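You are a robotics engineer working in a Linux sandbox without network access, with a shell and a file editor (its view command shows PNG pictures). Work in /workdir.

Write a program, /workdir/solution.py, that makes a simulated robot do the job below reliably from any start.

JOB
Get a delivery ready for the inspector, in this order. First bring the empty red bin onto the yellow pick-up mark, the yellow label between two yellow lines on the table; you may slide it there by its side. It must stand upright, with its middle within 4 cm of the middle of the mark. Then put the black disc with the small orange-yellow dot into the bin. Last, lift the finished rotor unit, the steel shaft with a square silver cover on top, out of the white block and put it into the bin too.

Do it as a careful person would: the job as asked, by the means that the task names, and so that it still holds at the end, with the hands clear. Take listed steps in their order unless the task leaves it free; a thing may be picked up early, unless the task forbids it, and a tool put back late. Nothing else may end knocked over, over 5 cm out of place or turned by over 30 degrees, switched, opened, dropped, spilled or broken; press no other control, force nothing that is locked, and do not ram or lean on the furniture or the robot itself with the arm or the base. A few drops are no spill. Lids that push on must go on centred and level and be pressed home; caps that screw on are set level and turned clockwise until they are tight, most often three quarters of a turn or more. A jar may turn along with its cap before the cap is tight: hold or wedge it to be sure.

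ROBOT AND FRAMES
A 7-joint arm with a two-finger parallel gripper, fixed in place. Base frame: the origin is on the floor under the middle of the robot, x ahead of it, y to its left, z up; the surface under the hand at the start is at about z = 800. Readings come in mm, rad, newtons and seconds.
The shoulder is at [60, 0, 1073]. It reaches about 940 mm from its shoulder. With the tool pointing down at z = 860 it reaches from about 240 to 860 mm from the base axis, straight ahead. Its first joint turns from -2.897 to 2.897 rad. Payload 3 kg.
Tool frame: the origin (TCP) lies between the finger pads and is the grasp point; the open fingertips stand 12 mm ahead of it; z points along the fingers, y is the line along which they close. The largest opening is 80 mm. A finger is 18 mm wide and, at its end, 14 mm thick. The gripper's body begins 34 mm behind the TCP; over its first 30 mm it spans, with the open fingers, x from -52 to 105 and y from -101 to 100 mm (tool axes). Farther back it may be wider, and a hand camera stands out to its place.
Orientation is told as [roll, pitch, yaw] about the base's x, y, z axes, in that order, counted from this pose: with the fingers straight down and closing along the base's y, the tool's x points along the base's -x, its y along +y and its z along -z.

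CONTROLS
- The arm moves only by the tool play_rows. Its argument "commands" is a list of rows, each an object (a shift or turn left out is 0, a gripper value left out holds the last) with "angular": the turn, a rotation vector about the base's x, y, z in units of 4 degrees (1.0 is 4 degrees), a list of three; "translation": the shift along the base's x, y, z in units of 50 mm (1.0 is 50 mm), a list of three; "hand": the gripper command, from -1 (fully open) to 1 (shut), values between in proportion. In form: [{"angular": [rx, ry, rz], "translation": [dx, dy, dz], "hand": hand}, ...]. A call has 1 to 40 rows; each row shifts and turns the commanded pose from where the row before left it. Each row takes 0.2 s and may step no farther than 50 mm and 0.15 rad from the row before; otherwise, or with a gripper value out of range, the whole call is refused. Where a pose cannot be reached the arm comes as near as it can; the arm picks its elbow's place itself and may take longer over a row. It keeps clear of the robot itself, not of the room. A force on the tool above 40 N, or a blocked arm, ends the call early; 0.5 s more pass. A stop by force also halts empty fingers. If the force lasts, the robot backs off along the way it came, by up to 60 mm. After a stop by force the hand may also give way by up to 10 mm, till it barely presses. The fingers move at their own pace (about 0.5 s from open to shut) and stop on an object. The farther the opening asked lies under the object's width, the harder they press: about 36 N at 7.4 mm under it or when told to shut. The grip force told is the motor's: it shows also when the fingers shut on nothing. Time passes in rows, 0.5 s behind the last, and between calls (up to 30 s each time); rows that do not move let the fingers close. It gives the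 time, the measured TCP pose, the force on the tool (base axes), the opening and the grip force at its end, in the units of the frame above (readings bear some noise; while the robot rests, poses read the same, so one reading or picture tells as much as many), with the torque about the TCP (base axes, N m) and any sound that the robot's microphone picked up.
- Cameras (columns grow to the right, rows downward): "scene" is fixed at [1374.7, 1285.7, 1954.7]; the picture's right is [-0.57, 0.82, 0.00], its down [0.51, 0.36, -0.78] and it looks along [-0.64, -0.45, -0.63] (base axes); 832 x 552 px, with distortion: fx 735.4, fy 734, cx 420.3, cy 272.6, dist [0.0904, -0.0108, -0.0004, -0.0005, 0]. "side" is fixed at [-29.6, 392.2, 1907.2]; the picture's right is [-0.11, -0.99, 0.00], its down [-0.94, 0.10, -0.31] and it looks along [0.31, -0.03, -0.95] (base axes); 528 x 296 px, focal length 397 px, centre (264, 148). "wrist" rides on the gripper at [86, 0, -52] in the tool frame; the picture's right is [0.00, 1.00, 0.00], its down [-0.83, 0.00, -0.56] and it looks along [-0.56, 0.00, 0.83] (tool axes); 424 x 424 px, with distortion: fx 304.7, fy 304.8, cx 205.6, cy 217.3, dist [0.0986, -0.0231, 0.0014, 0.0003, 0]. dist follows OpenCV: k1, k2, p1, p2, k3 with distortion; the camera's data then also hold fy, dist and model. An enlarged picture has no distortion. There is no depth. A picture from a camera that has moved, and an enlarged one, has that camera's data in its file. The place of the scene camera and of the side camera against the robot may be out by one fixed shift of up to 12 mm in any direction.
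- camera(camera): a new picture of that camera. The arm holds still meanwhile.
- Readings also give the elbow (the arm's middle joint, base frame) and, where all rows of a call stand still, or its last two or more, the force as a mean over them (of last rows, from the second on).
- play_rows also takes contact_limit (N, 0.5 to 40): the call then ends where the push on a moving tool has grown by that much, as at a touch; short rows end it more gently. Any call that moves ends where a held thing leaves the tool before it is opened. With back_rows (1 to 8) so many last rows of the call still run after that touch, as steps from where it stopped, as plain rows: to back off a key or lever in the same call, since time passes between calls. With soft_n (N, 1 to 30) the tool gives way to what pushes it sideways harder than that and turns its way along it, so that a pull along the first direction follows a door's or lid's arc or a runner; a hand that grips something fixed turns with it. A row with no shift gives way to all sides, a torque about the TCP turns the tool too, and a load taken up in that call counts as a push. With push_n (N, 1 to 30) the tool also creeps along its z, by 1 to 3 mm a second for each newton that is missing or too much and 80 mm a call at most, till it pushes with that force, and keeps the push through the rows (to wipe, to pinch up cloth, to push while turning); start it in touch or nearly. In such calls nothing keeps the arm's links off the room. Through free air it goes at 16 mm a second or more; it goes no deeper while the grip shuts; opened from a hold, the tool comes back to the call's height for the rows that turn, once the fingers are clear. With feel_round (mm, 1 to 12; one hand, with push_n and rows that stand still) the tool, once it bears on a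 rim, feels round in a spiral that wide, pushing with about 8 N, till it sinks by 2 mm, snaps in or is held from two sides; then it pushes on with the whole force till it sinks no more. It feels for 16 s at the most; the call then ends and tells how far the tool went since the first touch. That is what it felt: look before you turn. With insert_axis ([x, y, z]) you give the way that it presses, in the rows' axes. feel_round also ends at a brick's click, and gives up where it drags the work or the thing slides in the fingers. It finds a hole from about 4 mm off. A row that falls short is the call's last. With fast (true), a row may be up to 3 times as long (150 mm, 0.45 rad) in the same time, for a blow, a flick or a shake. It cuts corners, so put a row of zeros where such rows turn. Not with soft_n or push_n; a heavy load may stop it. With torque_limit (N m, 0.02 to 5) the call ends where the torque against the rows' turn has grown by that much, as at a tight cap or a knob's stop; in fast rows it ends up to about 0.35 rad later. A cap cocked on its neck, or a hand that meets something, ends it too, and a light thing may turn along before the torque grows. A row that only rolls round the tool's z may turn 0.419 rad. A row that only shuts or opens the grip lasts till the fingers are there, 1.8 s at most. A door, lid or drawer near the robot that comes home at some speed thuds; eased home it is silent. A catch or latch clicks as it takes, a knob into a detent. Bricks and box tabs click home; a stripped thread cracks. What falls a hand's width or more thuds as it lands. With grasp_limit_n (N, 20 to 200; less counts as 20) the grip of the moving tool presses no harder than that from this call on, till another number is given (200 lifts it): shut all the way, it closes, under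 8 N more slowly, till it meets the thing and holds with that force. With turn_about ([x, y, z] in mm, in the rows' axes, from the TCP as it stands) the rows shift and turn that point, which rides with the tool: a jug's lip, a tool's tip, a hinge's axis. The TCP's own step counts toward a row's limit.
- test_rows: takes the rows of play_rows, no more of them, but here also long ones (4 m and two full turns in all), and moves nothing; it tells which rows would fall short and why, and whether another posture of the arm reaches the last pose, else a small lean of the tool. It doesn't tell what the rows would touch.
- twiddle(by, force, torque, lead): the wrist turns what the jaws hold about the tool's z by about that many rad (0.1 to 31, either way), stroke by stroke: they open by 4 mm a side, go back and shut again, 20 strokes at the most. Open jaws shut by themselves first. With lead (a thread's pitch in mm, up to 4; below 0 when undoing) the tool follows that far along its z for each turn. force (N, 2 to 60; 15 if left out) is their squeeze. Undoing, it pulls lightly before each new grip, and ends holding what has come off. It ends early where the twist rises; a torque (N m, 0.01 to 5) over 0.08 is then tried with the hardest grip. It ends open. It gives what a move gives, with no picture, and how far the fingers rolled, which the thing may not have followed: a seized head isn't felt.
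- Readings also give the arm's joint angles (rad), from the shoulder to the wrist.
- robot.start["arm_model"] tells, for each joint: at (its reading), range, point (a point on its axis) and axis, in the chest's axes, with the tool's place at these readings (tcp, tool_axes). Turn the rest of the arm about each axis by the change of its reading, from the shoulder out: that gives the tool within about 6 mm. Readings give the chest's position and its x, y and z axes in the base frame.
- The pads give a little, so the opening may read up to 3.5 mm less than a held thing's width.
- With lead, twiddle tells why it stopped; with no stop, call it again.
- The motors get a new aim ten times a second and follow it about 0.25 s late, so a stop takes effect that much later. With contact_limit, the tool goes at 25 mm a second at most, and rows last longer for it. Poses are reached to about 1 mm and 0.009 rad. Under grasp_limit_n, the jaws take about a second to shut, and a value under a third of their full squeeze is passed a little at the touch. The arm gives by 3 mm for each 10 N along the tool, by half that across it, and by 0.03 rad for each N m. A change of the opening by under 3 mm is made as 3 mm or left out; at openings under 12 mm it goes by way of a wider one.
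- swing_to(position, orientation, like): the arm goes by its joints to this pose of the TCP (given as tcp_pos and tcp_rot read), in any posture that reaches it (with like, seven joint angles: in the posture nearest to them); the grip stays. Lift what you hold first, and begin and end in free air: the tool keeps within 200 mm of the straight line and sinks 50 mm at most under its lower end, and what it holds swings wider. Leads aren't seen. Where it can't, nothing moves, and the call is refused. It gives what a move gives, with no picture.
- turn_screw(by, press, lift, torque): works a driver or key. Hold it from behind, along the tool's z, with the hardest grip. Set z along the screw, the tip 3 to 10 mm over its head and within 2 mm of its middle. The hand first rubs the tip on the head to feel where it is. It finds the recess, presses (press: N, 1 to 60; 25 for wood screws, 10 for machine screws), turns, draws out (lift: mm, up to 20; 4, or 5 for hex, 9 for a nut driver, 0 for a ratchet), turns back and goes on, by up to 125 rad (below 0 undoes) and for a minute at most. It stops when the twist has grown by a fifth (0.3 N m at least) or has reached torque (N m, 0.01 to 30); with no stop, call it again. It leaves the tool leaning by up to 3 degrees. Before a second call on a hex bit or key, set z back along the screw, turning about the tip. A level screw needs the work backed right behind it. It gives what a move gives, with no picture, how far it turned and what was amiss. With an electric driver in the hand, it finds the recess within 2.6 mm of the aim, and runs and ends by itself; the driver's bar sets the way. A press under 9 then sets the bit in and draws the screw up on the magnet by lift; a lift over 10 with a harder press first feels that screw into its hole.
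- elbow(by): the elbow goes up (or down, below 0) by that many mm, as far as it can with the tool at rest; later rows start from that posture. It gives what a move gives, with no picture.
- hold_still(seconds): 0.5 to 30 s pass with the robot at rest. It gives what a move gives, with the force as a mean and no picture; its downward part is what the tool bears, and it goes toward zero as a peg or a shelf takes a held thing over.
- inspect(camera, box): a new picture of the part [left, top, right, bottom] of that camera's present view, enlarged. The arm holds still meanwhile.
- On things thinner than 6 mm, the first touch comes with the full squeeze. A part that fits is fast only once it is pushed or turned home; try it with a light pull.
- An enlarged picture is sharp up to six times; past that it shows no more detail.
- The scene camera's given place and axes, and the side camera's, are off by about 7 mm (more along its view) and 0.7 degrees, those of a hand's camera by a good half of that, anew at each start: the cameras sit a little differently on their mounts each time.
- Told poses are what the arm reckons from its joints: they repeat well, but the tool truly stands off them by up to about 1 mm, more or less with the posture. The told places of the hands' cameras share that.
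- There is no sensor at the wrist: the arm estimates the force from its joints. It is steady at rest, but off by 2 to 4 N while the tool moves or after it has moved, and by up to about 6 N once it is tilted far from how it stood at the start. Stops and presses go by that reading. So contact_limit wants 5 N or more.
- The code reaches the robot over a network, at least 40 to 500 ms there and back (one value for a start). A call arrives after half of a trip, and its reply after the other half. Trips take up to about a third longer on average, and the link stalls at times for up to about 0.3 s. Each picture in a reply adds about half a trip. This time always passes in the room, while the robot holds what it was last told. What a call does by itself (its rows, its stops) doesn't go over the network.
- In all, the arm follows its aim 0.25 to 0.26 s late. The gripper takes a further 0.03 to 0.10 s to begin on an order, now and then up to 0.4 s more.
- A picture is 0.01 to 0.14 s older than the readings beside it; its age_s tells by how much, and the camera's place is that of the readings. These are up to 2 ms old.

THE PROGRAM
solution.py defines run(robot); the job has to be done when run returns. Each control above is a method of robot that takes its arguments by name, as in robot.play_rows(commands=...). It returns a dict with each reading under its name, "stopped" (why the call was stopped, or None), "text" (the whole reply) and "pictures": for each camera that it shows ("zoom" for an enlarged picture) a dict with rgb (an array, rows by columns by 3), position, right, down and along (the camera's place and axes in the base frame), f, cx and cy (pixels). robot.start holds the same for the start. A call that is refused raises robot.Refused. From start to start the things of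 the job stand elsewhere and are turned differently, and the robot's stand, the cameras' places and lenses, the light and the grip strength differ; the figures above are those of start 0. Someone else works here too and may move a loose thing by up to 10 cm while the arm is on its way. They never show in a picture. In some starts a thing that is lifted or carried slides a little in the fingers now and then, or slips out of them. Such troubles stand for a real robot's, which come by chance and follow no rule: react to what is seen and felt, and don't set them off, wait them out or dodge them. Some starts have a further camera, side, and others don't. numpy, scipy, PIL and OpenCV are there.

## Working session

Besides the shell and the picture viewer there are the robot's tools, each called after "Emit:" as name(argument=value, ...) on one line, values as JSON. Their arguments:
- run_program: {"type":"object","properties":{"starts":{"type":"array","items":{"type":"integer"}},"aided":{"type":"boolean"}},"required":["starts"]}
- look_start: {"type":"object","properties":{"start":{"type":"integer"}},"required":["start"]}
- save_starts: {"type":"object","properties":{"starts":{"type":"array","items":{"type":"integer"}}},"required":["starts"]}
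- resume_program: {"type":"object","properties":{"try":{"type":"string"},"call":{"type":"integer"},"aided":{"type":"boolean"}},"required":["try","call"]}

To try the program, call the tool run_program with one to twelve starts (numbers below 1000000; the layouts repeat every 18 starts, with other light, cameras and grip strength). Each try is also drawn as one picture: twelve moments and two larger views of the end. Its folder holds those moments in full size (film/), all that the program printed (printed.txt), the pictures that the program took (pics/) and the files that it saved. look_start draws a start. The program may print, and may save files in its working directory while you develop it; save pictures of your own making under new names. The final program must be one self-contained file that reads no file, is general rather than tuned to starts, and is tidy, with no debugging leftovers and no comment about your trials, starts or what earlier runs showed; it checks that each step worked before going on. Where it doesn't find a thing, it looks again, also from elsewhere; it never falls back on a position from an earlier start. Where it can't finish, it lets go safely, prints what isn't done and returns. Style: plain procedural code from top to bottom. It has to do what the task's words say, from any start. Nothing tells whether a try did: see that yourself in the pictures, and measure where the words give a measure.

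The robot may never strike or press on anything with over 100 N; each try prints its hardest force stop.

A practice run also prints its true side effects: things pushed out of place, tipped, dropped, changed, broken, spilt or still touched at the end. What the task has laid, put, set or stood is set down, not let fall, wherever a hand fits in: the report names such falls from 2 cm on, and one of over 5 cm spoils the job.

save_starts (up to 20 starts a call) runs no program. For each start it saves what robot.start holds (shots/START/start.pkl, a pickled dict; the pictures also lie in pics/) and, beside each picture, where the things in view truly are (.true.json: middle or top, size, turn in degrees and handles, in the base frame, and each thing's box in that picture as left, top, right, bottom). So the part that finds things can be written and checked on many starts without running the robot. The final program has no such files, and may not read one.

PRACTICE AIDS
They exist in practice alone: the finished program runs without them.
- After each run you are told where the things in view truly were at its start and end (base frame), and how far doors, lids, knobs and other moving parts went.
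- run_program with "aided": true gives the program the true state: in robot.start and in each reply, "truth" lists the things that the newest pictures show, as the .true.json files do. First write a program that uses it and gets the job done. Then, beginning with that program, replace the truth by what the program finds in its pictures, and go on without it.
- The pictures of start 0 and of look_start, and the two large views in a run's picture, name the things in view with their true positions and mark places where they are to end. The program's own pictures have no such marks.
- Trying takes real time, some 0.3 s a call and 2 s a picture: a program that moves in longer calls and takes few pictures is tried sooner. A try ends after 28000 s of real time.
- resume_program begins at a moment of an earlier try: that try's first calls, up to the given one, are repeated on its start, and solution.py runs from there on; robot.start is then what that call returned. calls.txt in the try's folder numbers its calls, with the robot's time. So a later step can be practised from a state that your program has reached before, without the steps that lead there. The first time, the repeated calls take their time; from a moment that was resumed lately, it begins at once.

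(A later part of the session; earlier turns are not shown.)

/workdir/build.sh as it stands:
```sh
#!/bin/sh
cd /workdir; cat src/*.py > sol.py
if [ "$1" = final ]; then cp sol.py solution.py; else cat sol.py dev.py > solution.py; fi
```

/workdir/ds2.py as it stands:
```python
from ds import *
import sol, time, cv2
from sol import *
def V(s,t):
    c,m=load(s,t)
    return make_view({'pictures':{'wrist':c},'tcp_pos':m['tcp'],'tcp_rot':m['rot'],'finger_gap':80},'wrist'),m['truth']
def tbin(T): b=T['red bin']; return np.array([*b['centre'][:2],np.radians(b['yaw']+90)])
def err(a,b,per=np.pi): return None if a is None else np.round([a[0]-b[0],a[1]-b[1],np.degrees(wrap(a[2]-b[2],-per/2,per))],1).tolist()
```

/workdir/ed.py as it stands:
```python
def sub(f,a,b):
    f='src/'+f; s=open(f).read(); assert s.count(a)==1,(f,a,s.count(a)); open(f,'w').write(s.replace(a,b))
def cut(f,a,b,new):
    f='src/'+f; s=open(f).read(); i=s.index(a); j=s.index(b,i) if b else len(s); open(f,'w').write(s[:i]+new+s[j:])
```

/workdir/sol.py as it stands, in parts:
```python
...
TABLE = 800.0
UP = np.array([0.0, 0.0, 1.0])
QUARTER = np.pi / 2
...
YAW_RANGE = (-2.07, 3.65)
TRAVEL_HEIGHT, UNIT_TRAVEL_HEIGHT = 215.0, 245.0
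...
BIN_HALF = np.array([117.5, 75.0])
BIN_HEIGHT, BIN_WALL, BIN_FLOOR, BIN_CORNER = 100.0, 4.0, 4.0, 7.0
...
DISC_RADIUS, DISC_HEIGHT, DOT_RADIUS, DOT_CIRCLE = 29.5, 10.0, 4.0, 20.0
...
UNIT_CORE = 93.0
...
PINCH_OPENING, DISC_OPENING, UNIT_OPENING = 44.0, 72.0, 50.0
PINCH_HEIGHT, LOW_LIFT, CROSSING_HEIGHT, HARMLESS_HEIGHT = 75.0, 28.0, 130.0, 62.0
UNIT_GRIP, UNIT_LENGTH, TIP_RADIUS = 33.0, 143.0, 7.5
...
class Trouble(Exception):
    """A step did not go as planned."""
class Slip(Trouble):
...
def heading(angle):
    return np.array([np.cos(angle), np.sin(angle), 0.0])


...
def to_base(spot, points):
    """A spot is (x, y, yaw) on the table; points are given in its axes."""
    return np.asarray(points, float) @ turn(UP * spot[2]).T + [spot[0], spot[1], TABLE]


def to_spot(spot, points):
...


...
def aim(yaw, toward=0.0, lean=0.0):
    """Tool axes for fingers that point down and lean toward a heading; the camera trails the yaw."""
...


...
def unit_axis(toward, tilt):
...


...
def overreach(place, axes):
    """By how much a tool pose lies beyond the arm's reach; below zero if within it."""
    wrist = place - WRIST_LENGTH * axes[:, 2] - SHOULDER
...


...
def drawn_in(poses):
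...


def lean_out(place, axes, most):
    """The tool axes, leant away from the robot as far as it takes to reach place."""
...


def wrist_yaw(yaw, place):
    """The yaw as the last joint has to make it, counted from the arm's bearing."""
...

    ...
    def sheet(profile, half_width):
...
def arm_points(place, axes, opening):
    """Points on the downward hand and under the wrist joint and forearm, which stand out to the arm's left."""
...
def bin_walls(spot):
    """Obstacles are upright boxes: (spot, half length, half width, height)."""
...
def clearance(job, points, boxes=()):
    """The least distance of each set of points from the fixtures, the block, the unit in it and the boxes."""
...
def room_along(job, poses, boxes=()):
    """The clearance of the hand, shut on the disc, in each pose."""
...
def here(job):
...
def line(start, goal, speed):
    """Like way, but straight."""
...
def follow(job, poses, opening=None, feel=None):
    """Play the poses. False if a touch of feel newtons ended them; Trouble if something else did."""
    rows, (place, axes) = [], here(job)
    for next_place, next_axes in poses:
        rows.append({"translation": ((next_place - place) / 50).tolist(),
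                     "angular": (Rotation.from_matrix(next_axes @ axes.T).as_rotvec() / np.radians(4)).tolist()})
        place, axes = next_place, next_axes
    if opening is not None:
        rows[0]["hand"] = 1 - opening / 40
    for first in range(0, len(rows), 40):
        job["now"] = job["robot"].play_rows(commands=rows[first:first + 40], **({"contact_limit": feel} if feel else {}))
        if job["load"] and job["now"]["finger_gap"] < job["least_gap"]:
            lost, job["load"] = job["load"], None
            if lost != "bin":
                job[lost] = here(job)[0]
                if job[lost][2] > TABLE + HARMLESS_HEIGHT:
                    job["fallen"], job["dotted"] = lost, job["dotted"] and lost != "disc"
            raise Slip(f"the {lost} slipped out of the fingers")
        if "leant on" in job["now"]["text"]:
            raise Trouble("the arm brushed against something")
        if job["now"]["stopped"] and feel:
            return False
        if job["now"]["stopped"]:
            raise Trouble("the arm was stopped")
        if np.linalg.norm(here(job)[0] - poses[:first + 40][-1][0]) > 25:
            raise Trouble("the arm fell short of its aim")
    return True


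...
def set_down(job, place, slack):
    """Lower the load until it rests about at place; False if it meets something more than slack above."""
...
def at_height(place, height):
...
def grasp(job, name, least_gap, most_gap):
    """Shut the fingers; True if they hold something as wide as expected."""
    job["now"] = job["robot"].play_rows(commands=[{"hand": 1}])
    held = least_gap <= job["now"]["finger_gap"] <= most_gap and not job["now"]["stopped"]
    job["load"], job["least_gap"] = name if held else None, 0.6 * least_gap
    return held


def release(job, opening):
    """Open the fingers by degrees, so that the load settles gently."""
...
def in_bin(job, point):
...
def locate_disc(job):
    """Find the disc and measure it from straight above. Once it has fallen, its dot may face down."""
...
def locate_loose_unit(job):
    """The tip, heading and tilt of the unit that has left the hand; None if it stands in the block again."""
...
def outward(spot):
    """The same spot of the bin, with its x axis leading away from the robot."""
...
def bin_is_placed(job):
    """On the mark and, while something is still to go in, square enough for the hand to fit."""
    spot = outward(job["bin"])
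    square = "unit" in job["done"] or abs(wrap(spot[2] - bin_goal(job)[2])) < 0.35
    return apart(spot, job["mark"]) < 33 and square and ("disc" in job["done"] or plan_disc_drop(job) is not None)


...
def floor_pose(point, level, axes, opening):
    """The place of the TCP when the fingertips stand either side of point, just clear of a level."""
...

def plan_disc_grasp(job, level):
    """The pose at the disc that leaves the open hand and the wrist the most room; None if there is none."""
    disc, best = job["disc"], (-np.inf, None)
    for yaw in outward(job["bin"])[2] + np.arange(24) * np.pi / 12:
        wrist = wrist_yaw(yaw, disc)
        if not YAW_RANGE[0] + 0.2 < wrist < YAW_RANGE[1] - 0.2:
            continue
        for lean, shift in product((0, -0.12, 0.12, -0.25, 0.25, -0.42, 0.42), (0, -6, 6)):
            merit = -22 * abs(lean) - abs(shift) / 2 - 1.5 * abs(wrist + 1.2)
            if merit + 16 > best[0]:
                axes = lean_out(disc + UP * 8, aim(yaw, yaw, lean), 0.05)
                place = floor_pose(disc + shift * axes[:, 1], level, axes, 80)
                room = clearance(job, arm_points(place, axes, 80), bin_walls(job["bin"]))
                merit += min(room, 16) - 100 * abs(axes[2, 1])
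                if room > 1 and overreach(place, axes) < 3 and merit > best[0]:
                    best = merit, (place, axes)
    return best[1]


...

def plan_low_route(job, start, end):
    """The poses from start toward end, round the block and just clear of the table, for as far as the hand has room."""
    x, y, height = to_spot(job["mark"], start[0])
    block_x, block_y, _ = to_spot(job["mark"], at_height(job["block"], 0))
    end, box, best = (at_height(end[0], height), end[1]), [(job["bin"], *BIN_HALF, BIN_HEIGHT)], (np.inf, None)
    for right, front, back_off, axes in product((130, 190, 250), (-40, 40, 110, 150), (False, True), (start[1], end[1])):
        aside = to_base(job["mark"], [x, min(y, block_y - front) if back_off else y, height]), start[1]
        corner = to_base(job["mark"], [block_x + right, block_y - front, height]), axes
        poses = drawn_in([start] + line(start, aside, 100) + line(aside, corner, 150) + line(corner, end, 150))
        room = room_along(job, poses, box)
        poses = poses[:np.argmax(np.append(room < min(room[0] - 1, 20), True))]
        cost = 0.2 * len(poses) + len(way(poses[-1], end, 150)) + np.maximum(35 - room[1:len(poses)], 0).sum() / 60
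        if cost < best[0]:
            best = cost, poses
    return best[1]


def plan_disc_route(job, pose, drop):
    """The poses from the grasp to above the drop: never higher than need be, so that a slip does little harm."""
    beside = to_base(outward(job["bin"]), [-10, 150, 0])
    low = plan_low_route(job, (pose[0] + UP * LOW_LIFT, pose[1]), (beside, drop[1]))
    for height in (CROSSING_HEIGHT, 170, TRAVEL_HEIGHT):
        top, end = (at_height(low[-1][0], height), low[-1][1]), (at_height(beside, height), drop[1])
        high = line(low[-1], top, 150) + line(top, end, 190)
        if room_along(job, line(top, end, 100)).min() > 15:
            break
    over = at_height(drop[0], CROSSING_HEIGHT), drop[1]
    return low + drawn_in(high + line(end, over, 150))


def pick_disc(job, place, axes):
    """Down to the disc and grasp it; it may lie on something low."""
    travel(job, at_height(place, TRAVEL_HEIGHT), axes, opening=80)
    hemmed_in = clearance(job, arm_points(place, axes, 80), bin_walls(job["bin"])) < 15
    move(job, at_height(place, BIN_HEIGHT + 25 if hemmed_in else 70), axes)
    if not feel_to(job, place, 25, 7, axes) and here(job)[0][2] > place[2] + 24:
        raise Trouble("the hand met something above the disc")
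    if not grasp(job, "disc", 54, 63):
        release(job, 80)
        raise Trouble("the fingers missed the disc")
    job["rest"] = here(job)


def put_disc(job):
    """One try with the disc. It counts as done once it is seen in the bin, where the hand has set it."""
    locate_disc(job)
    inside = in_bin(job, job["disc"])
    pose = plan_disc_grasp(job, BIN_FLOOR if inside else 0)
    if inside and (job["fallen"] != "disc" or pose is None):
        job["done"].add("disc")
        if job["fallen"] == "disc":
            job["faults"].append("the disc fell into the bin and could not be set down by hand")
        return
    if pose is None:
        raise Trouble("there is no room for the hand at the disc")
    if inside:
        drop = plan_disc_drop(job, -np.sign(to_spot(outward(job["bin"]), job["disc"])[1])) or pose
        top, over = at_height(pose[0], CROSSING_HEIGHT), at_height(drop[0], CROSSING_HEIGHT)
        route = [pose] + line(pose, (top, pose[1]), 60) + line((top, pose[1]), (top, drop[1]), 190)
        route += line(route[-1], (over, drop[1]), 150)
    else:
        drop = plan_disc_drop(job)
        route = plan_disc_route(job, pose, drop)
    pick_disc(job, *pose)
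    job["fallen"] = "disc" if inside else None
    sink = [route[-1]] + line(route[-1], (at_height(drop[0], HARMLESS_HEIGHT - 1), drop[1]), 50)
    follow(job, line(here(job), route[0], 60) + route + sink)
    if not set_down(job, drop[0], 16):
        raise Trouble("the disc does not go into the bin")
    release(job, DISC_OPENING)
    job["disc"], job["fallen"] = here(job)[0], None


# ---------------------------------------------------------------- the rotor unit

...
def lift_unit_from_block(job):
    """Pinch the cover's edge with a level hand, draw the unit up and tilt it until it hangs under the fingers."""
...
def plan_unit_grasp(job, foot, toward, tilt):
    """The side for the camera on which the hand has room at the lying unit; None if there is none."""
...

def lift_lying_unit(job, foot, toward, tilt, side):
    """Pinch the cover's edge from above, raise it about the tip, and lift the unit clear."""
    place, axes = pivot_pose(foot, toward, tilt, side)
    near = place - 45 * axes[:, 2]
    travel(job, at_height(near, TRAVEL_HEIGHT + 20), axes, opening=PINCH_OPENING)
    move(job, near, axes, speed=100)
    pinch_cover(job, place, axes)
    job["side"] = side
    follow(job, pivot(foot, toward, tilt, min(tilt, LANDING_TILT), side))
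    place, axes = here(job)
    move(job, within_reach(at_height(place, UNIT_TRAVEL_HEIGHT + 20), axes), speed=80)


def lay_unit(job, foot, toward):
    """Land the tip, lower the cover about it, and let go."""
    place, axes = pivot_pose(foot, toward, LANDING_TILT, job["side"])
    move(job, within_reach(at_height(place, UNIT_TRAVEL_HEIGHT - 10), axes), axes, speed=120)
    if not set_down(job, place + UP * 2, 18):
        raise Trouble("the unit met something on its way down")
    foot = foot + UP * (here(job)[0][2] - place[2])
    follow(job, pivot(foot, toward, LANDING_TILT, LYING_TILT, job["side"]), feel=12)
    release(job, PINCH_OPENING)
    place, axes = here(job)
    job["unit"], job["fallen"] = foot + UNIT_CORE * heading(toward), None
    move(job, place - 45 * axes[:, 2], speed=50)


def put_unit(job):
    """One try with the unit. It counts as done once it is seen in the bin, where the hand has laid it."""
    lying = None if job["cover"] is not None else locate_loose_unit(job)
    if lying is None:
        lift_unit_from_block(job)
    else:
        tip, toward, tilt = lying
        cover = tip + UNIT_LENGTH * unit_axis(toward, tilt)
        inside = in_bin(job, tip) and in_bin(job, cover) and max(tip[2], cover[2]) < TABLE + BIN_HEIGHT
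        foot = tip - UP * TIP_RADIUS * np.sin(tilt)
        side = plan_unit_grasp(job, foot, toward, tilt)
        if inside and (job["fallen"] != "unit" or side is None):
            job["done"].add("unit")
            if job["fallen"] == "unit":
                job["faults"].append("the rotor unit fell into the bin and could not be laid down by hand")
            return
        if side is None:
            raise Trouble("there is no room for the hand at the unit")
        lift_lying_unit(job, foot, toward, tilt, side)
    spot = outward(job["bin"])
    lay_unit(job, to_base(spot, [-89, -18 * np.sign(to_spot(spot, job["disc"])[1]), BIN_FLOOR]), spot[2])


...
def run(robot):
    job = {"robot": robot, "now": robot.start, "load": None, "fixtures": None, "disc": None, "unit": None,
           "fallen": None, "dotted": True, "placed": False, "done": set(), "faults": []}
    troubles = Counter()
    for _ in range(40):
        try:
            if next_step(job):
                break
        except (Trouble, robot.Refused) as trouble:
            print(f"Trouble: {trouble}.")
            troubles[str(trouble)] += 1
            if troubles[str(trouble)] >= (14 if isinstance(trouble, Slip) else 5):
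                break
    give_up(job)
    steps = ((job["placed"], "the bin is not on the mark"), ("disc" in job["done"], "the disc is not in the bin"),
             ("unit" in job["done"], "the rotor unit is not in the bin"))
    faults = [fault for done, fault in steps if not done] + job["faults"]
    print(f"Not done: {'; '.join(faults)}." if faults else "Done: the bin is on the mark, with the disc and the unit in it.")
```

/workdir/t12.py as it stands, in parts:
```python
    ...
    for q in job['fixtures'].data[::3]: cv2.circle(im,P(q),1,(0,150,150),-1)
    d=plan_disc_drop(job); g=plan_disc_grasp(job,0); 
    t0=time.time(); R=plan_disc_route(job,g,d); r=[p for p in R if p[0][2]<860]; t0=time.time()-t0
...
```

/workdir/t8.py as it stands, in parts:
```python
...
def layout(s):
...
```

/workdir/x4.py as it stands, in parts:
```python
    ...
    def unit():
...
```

```bash
cd /workdir && python - <<'E'
from ed import *
cut('g_steps.py','def plan_disc_grasp','def plan_low_route','''def plan_disc_grasp(job):
    """The pose at the disc that leaves the open hand and the wrist the most room; None if there is none."""
    disc, best = job["disc"], (-np.inf, None)
    for yaw in outward(job["bin"])[2] + np.arange(24) * np.pi / 12:
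        wrist = wrist_yaw(yaw, disc)
        if not YAW_RANGE[0] + 0.2 < wrist < YAW_RANGE[1] - 0.2:
            continue
        for lean, shift in product((0, -0.12, 0.12, -0.25, 0.25, -0.42, 0.42), (0, -6, 6)):
            merit = -22 * abs(lean) - abs(shift) / 2 - 1.5 * abs(wrist + 1.2)
            if merit + 16 > best[0]:
                axes = lean_out(disc + UP * 8, aim(yaw, yaw, lean), 0.05)
                place = floor_pose(disc + shift * axes[:, 1], 0, axes, 80)
                room = clearance(job, arm_points(place, axes, 80), bin_walls(job["bin"]))
                merit += min(room, 16) - 100 * abs(axes[2, 1])
                if room > 1 and overreach(place, axes) < 3 and merit > best[0]:
                    best = merit, (place, axes)
    return best[1]


def plan_disc_drop(job):
    """The pose on the bin's floor: the gripper lengthwise in the bin, its camera outside the left wall."""
    spot, best = outward(job["bin"]), (-np.inf, None)
    for lean, x in product(np.arange(7) * 0.035, range(-6, 22, 3)):
        axes = aim(spot[2] - QUARTER, spot[2], lean)
        place = floor_pose(to_base(spot, [x, 30, 0]), BIN_FLOOR, axes, DISC_OPENING)
        room = clearance(job, arm_points(place, axes, DISC_OPENING), bin_walls(spot))
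        merit = -abs(x - 70 * lean) - 60 * lean - max(overreach(place, axes) + 4, 0)
        if room > 1 and overreach(place, axes) < 2 and merit > best[0]:
            best = merit, (place, axes)
    return best[1]


''')
cut('g_steps.py','def plan_disc_route','def pick_disc','''def plan_disc_route(job, pose, drop):
    """The poses from the grasp down into the bin: never higher than need be, so that a slip does little harm."""
    beside = to_base(outward(job["bin"]), [-10, 150, 0])
    low = plan_low_route(job, (pose[0] + UP * LOW_LIFT, pose[1]), (beside, drop[1]))
    crossing = CROSSING_HEIGHT + DISC_RADIUS * np.hypot(*(drop[1] @ pose[1][2])[:2])
    for height in (crossing, 170, TRAVEL_HEIGHT):
        top, end = (at_height(low[-1][0], height), low[-1][1]), (at_height(beside, height), drop[1])
        high = line(low[-1], top, 150) + line(top, end, 190)
        if room_along(job, line(top, end, 100)).min() > 15:
            break
    over, inside = ((at_height(drop[0], level), drop[1]) for level in (crossing, HARMLESS_HEIGHT - 1))
    return low + drawn_in(high + line(end, over, 150)) + line(over, inside, 50)


''')
cut('g_steps.py','def put_disc','# ---------------------------------------------------------------- the rotor unit','''def put_disc(job):
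    """One try with the disc. It counts as done once it is seen in the bin."""
    locate_disc(job)
    if in_bin(job, job["disc"]):
        job["done"].add("disc")
        return
    pose, drop = plan_disc_grasp(job), plan_disc_drop(job)
    if pose is None:
        raise Trouble("there is no room for the hand at the disc")
    route = plan_disc_route(job, pose, drop)
    pick_disc(job, *pose)
    follow(job, line(here(job), route[0], 60) + route[1:])
    if not set_down(job, drop[0], 16):
        raise Trouble("the disc does not go into the bin")
    release(job, DISC_OPENING)
    job["disc"] = here(job)[0]


''')
cut('g_steps.py','def put_unit','    spot = outward(job["bin"])\n    lay_unit','''def put_unit(job):
    """One try with the unit. It counts as done once it is seen in the bin."""
    lying = None if job["cover"] is not None else locate_loose_unit(job)
    if lying is None:
        lift_unit_from_block(job)
    else:
        tip, toward, tilt = lying
        cover = tip + UNIT_LENGTH * unit_axis(toward, tilt)
        if in_bin(job, tip) and in_bin(job, cover) and max(tip[2], cover[2]) < TABLE + BIN_HEIGHT:
            job["done"].add("unit")
            return
        lift_lying_unit(job, tip - UP * TIP_RADIUS * np.sin(tilt), toward, tilt)
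''')
sub('g_steps.py','''def lift_lying_unit(job, foot, toward, tilt, side):
    """Pinch the cover's edge from above, raise it about the tip, and lift the unit clear."""
''','''def lift_lying_unit(job, foot, toward, tilt):
    """Pinch the cover's edge from above, raise it about the tip, and lift the unit clear."""
    side = plan_unit_grasp(job, foot, toward, tilt)
    if side is None:
        raise Trouble("there is no room for the hand at the unit")
''')
sub('g_steps.py','''    job["unit"], job["fallen"] = foot + UNIT_CORE * heading(toward), None
''','''    job["unit"] = foot + UNIT_CORE * heading(toward)
''')
sub('a_base.py','75.0, 28.0, 130.0, 62.0','75.0, 28.0, 126.0, 62.0')
sub('e_motion.py','''    for first in range(0, len(rows), 40):
        job["now"] = job["robot"].play_rows(commands=rows[first:first + 40], **({"contact_limit": feel} if feel else {}))
''','''    for last in range(len(rows), 0, -40)[::-1]:
        part = rows[max(last - 40, 0):last]
        job["now"] = job["robot"].play_rows(commands=part, **({"contact_limit": feel} if feel else {}))
''')
sub('e_motion.py','poses[:first + 40][-1][0]','poses[last - 1][0]')
sub('e_motion.py','''                    job["fallen"], job["dotted"] = lost, job["dotted"] and lost != "disc"
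''','''                    job["fallen"].add(lost)
                    job["dotted"] = job["dotted"] and lost != "disc"
''')
sub('e_motion.py','''    job["load"], job["least_gap"] = name if held else None, 0.6 * least_gap
''','''    job["load"], job["least_gap"] = name if held else None, 0.6 * least_gap
    job["fallen"].discard(job["load"])
''')
sub('h_job.py','''"fallen": None, "dotted": True, "placed": False, "done": set(), "faults": []}''','''"dotted": True, "placed": False, "fallen": set(), "done": set()}''')
sub('h_job.py','''    faults = [fault for done, fault in steps if not done] + job["faults"]
''','''    faults = [fault for done, fault in steps if not done]
    faults += [f"the {name} fell into the bin instead of being set down" for name in sorted(job["fallen"] & job["done"])]
''')
E
sed -i 's/plan_disc_grasp(job,0)/plan_disc_grasp(job)/' t12.py; ./build.sh; cat t8.py | head -30; python -m pyflakes sol.py 2>&1 | head
```

```text
from ds2 import *
import pickle
# routes and disc-grasp feasibility maps
def layout(s):
    T={}
    for c in ('scene','wrist','side'):
        for x in json.load(open(f'shots/{s}/pics/000_{c}.true.json'))['things']: T[x['name']]=x
    m=T['yellow pick-up mark']; ms=np.array([*m['top'][:2],np.radians(m['yaw'])]); u=T['pressed rotor unit']['centre']
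    fx=[(x,y,0) for x in range(160,320,10) for y in range(-180,50,10)]+[(x,y,0) for x in range(-700,-355,10) for y in range(-195,-60,10)]
    job=dict(mark=ms,block=np.array([u[0],u[1],ms[2]]),cover=np.array([u[0],u[1],ms[2]]),fixtures=cKDTree(to_base(ms,fx)[:,:2]),done=set(),disc=np.array(T['test disc']['centre']))
    job['bin']=bin_goal(job); return job,T
if __name__=='__main__':
  ims=[]
  for s in (5,6,11,13,15,2):
    job,T=layout(s); ms=job['mark']; im=np.full((250,300,3),255,np.uint8)
    P=lambda p:tuple(int(v) for v in (to_spot(ms,at_height(p,0))[:2]*[1,-1]+[650,170])/2.8)
    box=lambda sp,a,b,c:cv2.polylines(im,[np.array([P(q) for q in to_base(sp,[(a,b,0),(-a,b,0),(-a,-b,0),(a,-b,0)])])],True,c,1)
    box(job['bin'],*BIN_HALF,(255,0,0)); box(job['block'],55,55,(0,0,0))
    for q in job['fixtures'].data[::3]: cv2.circle(im,P(q),1,(0,150,150),-1)
    d=plan_disc_drop(job); g=plan_disc_grasp(job,0); be=to_base(job['bin'],[-22,130,215]); st=at_height(job['disc'],215)
    cs=plan_disc_route(job,st,be); cs=[st,*np.atleast_2d(cs),be]; L=aim(0.)
    for a,b in zip(cs,cs[1:]):
        for p,_ in way((a,L),(b,L),60): cv2.circle(im,P(p),1,(0,0,255),-1)
    cv2.circle(im,P(job['disc']),10,(0,0,0),1); ang=lambda a:round(np.degrees(np.arccos(min(1,-a[2,2]))))
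    if s in (11,13):
      for x in range(-200,60,14):
        for y in range(-110,50,14):
            p=to_base(ms,[x,y,6]); j=dict(job,disc=p)
            if clearance(j,p[None],bin_walls(job['bin']))<29: continue
            q=plan_disc_grasp(j,4 if in_bin(j,p) else 0)
python3.13: No module named pyflakes
```

```bash
cd /workdir && cat > t15.py <<'E'
from t8 import *
from multiprocessing import Pool
def one(s):
    job,T=layout(s); ms=job['mark']; im=np.full((290,340,3),255,np.uint8)
    P=lambda p:tuple(int(v) for v in (to_spot(ms,at_height(p,0))[:2]*[1,-1]+[560,170])/2.3)
    box=lambda sp,a,b,c:cv2.polylines(im,[np.array([P(q) for q in to_base(sp,[(a,b,0),(-a,b,0),(-a,-b,0),(a,-b,0)])])],True,c,1)
    box(job['bin'],*BIN_HALF,(255,0,0)); box(job['block'],55,55,(0,0,0))
    for q in job['fixtures'].data[::3]: cv2.circle(im,P(q),1,(0,150,150),-1)
    d=plan_disc_drop(job)
    for x in range(-500,160,39):
        for y in range(-450,150,39):
            p=to_base(ms,[x,y,6]); j=dict(job,disc=p)
            if clearance(j,p[None],[(job['bin'],*BIN_HALF,100)])<29: continue
            q=plan_disc_grasp(j)
            if q is None: cv2.circle(im,P(p),4,(255,0,0),-1); continue
            R=plan_disc_route(j,q,d); c=room_along(j,[q]+R[:-7],bin_walls(job['bin']))
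            disc=np.array([r[0]-UP*14 for r in R[:-7]])[:,None]+[29.5*heading(a) for a in np.arange(12)*np.pi/6]
            cd=clearance(j,disc,bin_walls(job['bin'])).min()
            st=max(np.linalg.norm(a[0]-b[0]) for a,b in zip(R,R[1:])); an=max(np.linalg.norm(Rotation.from_matrix(a[1]@b[1].T).as_rotvec()) for a,b in zip(R,R[1:]))
            col=(0,170,0) if min(c.min(),cd)>1 and st<49 and an<0.149 else (255,0,255) if st>=49 or an>=0.149 else (255,160,0)
            cv2.circle(im,P(p),4,col,-1 if max(r[0][2] for r in R)<945 else 1)
            if col!=(0,170,0): print(s,x,y,round(c.min()),round(cd),round(st),round(an,3))
    cv2.putText(im,str(s),(2,12),0,0.5,(0,0,0),1); return im
if __name__=='__main__':
    with Pool(2) as p: sheet(p.map(one,(5,7,13,11)),4)
E
time timeout 560 python t15.py | head -40
```

```text
7 -500 -333 -5 -4 35 0.06
7 -110 -60 0 8 29 0.121
5 -500 -372 -4 18 32 0.077
5 -500 -333 -4 18 32 0.084
5 -500 -294 -5 18 34 0.068
5 -500 -255 -5 10 33 0.112
5 -461 -372 -2 18 32 0.087
5 -461 -333 -5 18 32 0.076
5 -461 -294 -5 15 32 0.095
5 -461 -255 -5 6 29 0.106
5 -422 -372 -3 18 34 0.077
5 -422 -333 -4 18 34 0.087
5 -422 -294 -5 6 32 0.095
5 -422 -255 -5 -1 29 0.106
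5 -383 -333 -1 18 32 0.087
5 -383 -294 -5 18 35 0.105
5 -383 -255 -5 -1 29 0.106
5 -344 -333 -3 18 32 0.071
5 -344 -294 -5 16 33 0.082
5 -305 -294 -4 15 34 0.064
5 -110 -21 -2 4 28 0.126
11 -500 -333 0 3 28 0.07
real	7m6.870s
user	12m53.065s
sys	0m23.490s
```

View /workdir/v/a.png

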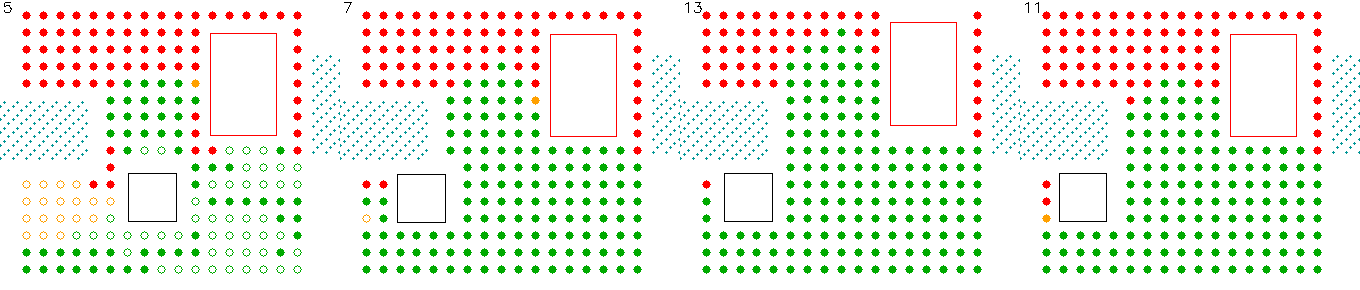

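```bash
cd /workdir && python - <<'E'
from ed import *
sub('g_steps.py','[-10, 150, 0]','[-65, 150, 0]')
E
./build.sh; python t12.py; ./build.sh final
```

```text
(no output)
```

View /workdir/v/a.png

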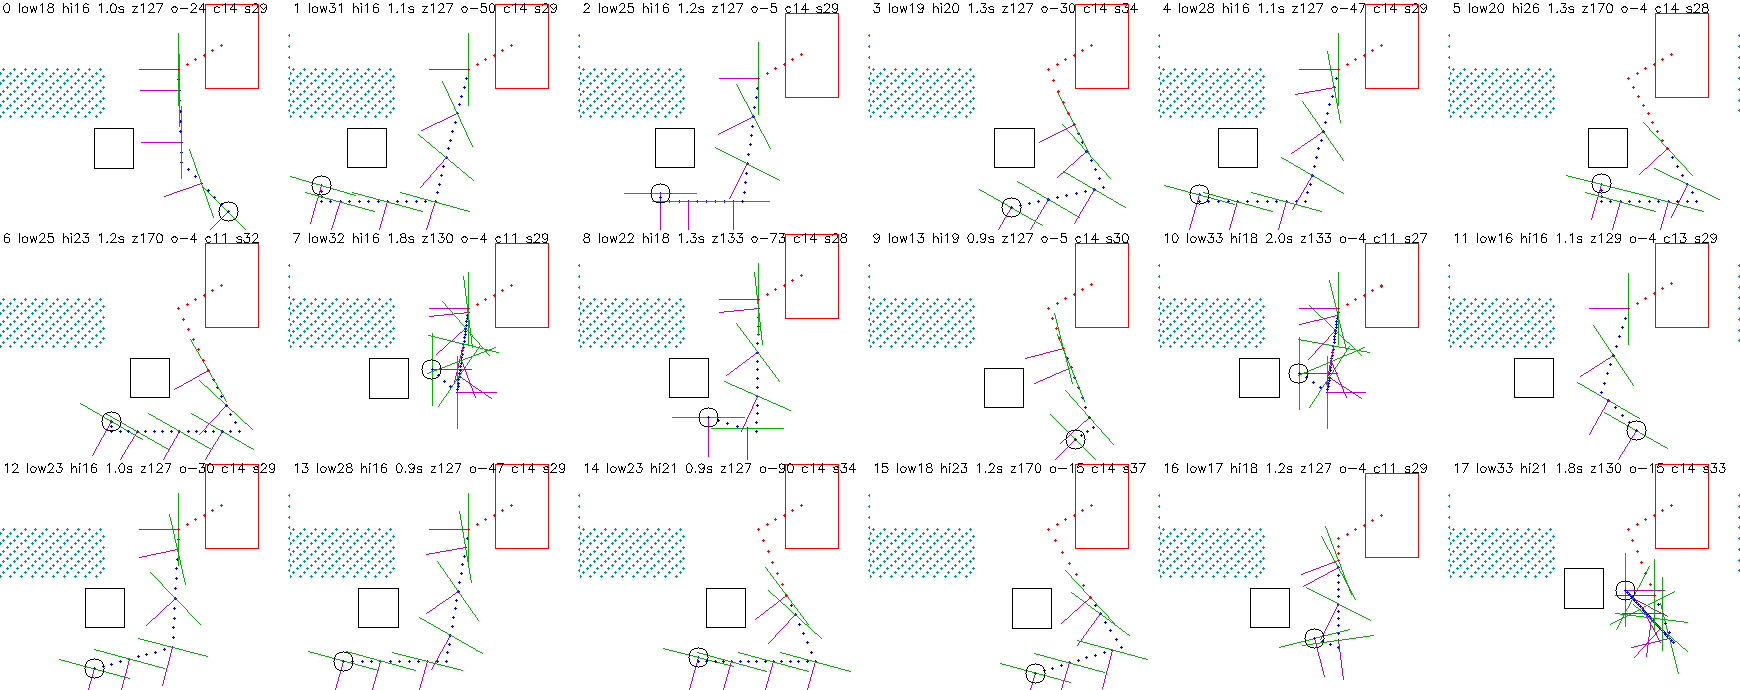

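```bash
cd /workdir && python - <<'E'
from ed import *
sub('g_steps.py','for height in (crossing, 170, TRAVEL_HEIGHT):','for height in np.linspace(crossing, TRAVEL_HEIGHT, 7):')
E
./build.sh final; python -c "import solution"
```

```text
(no output)
```

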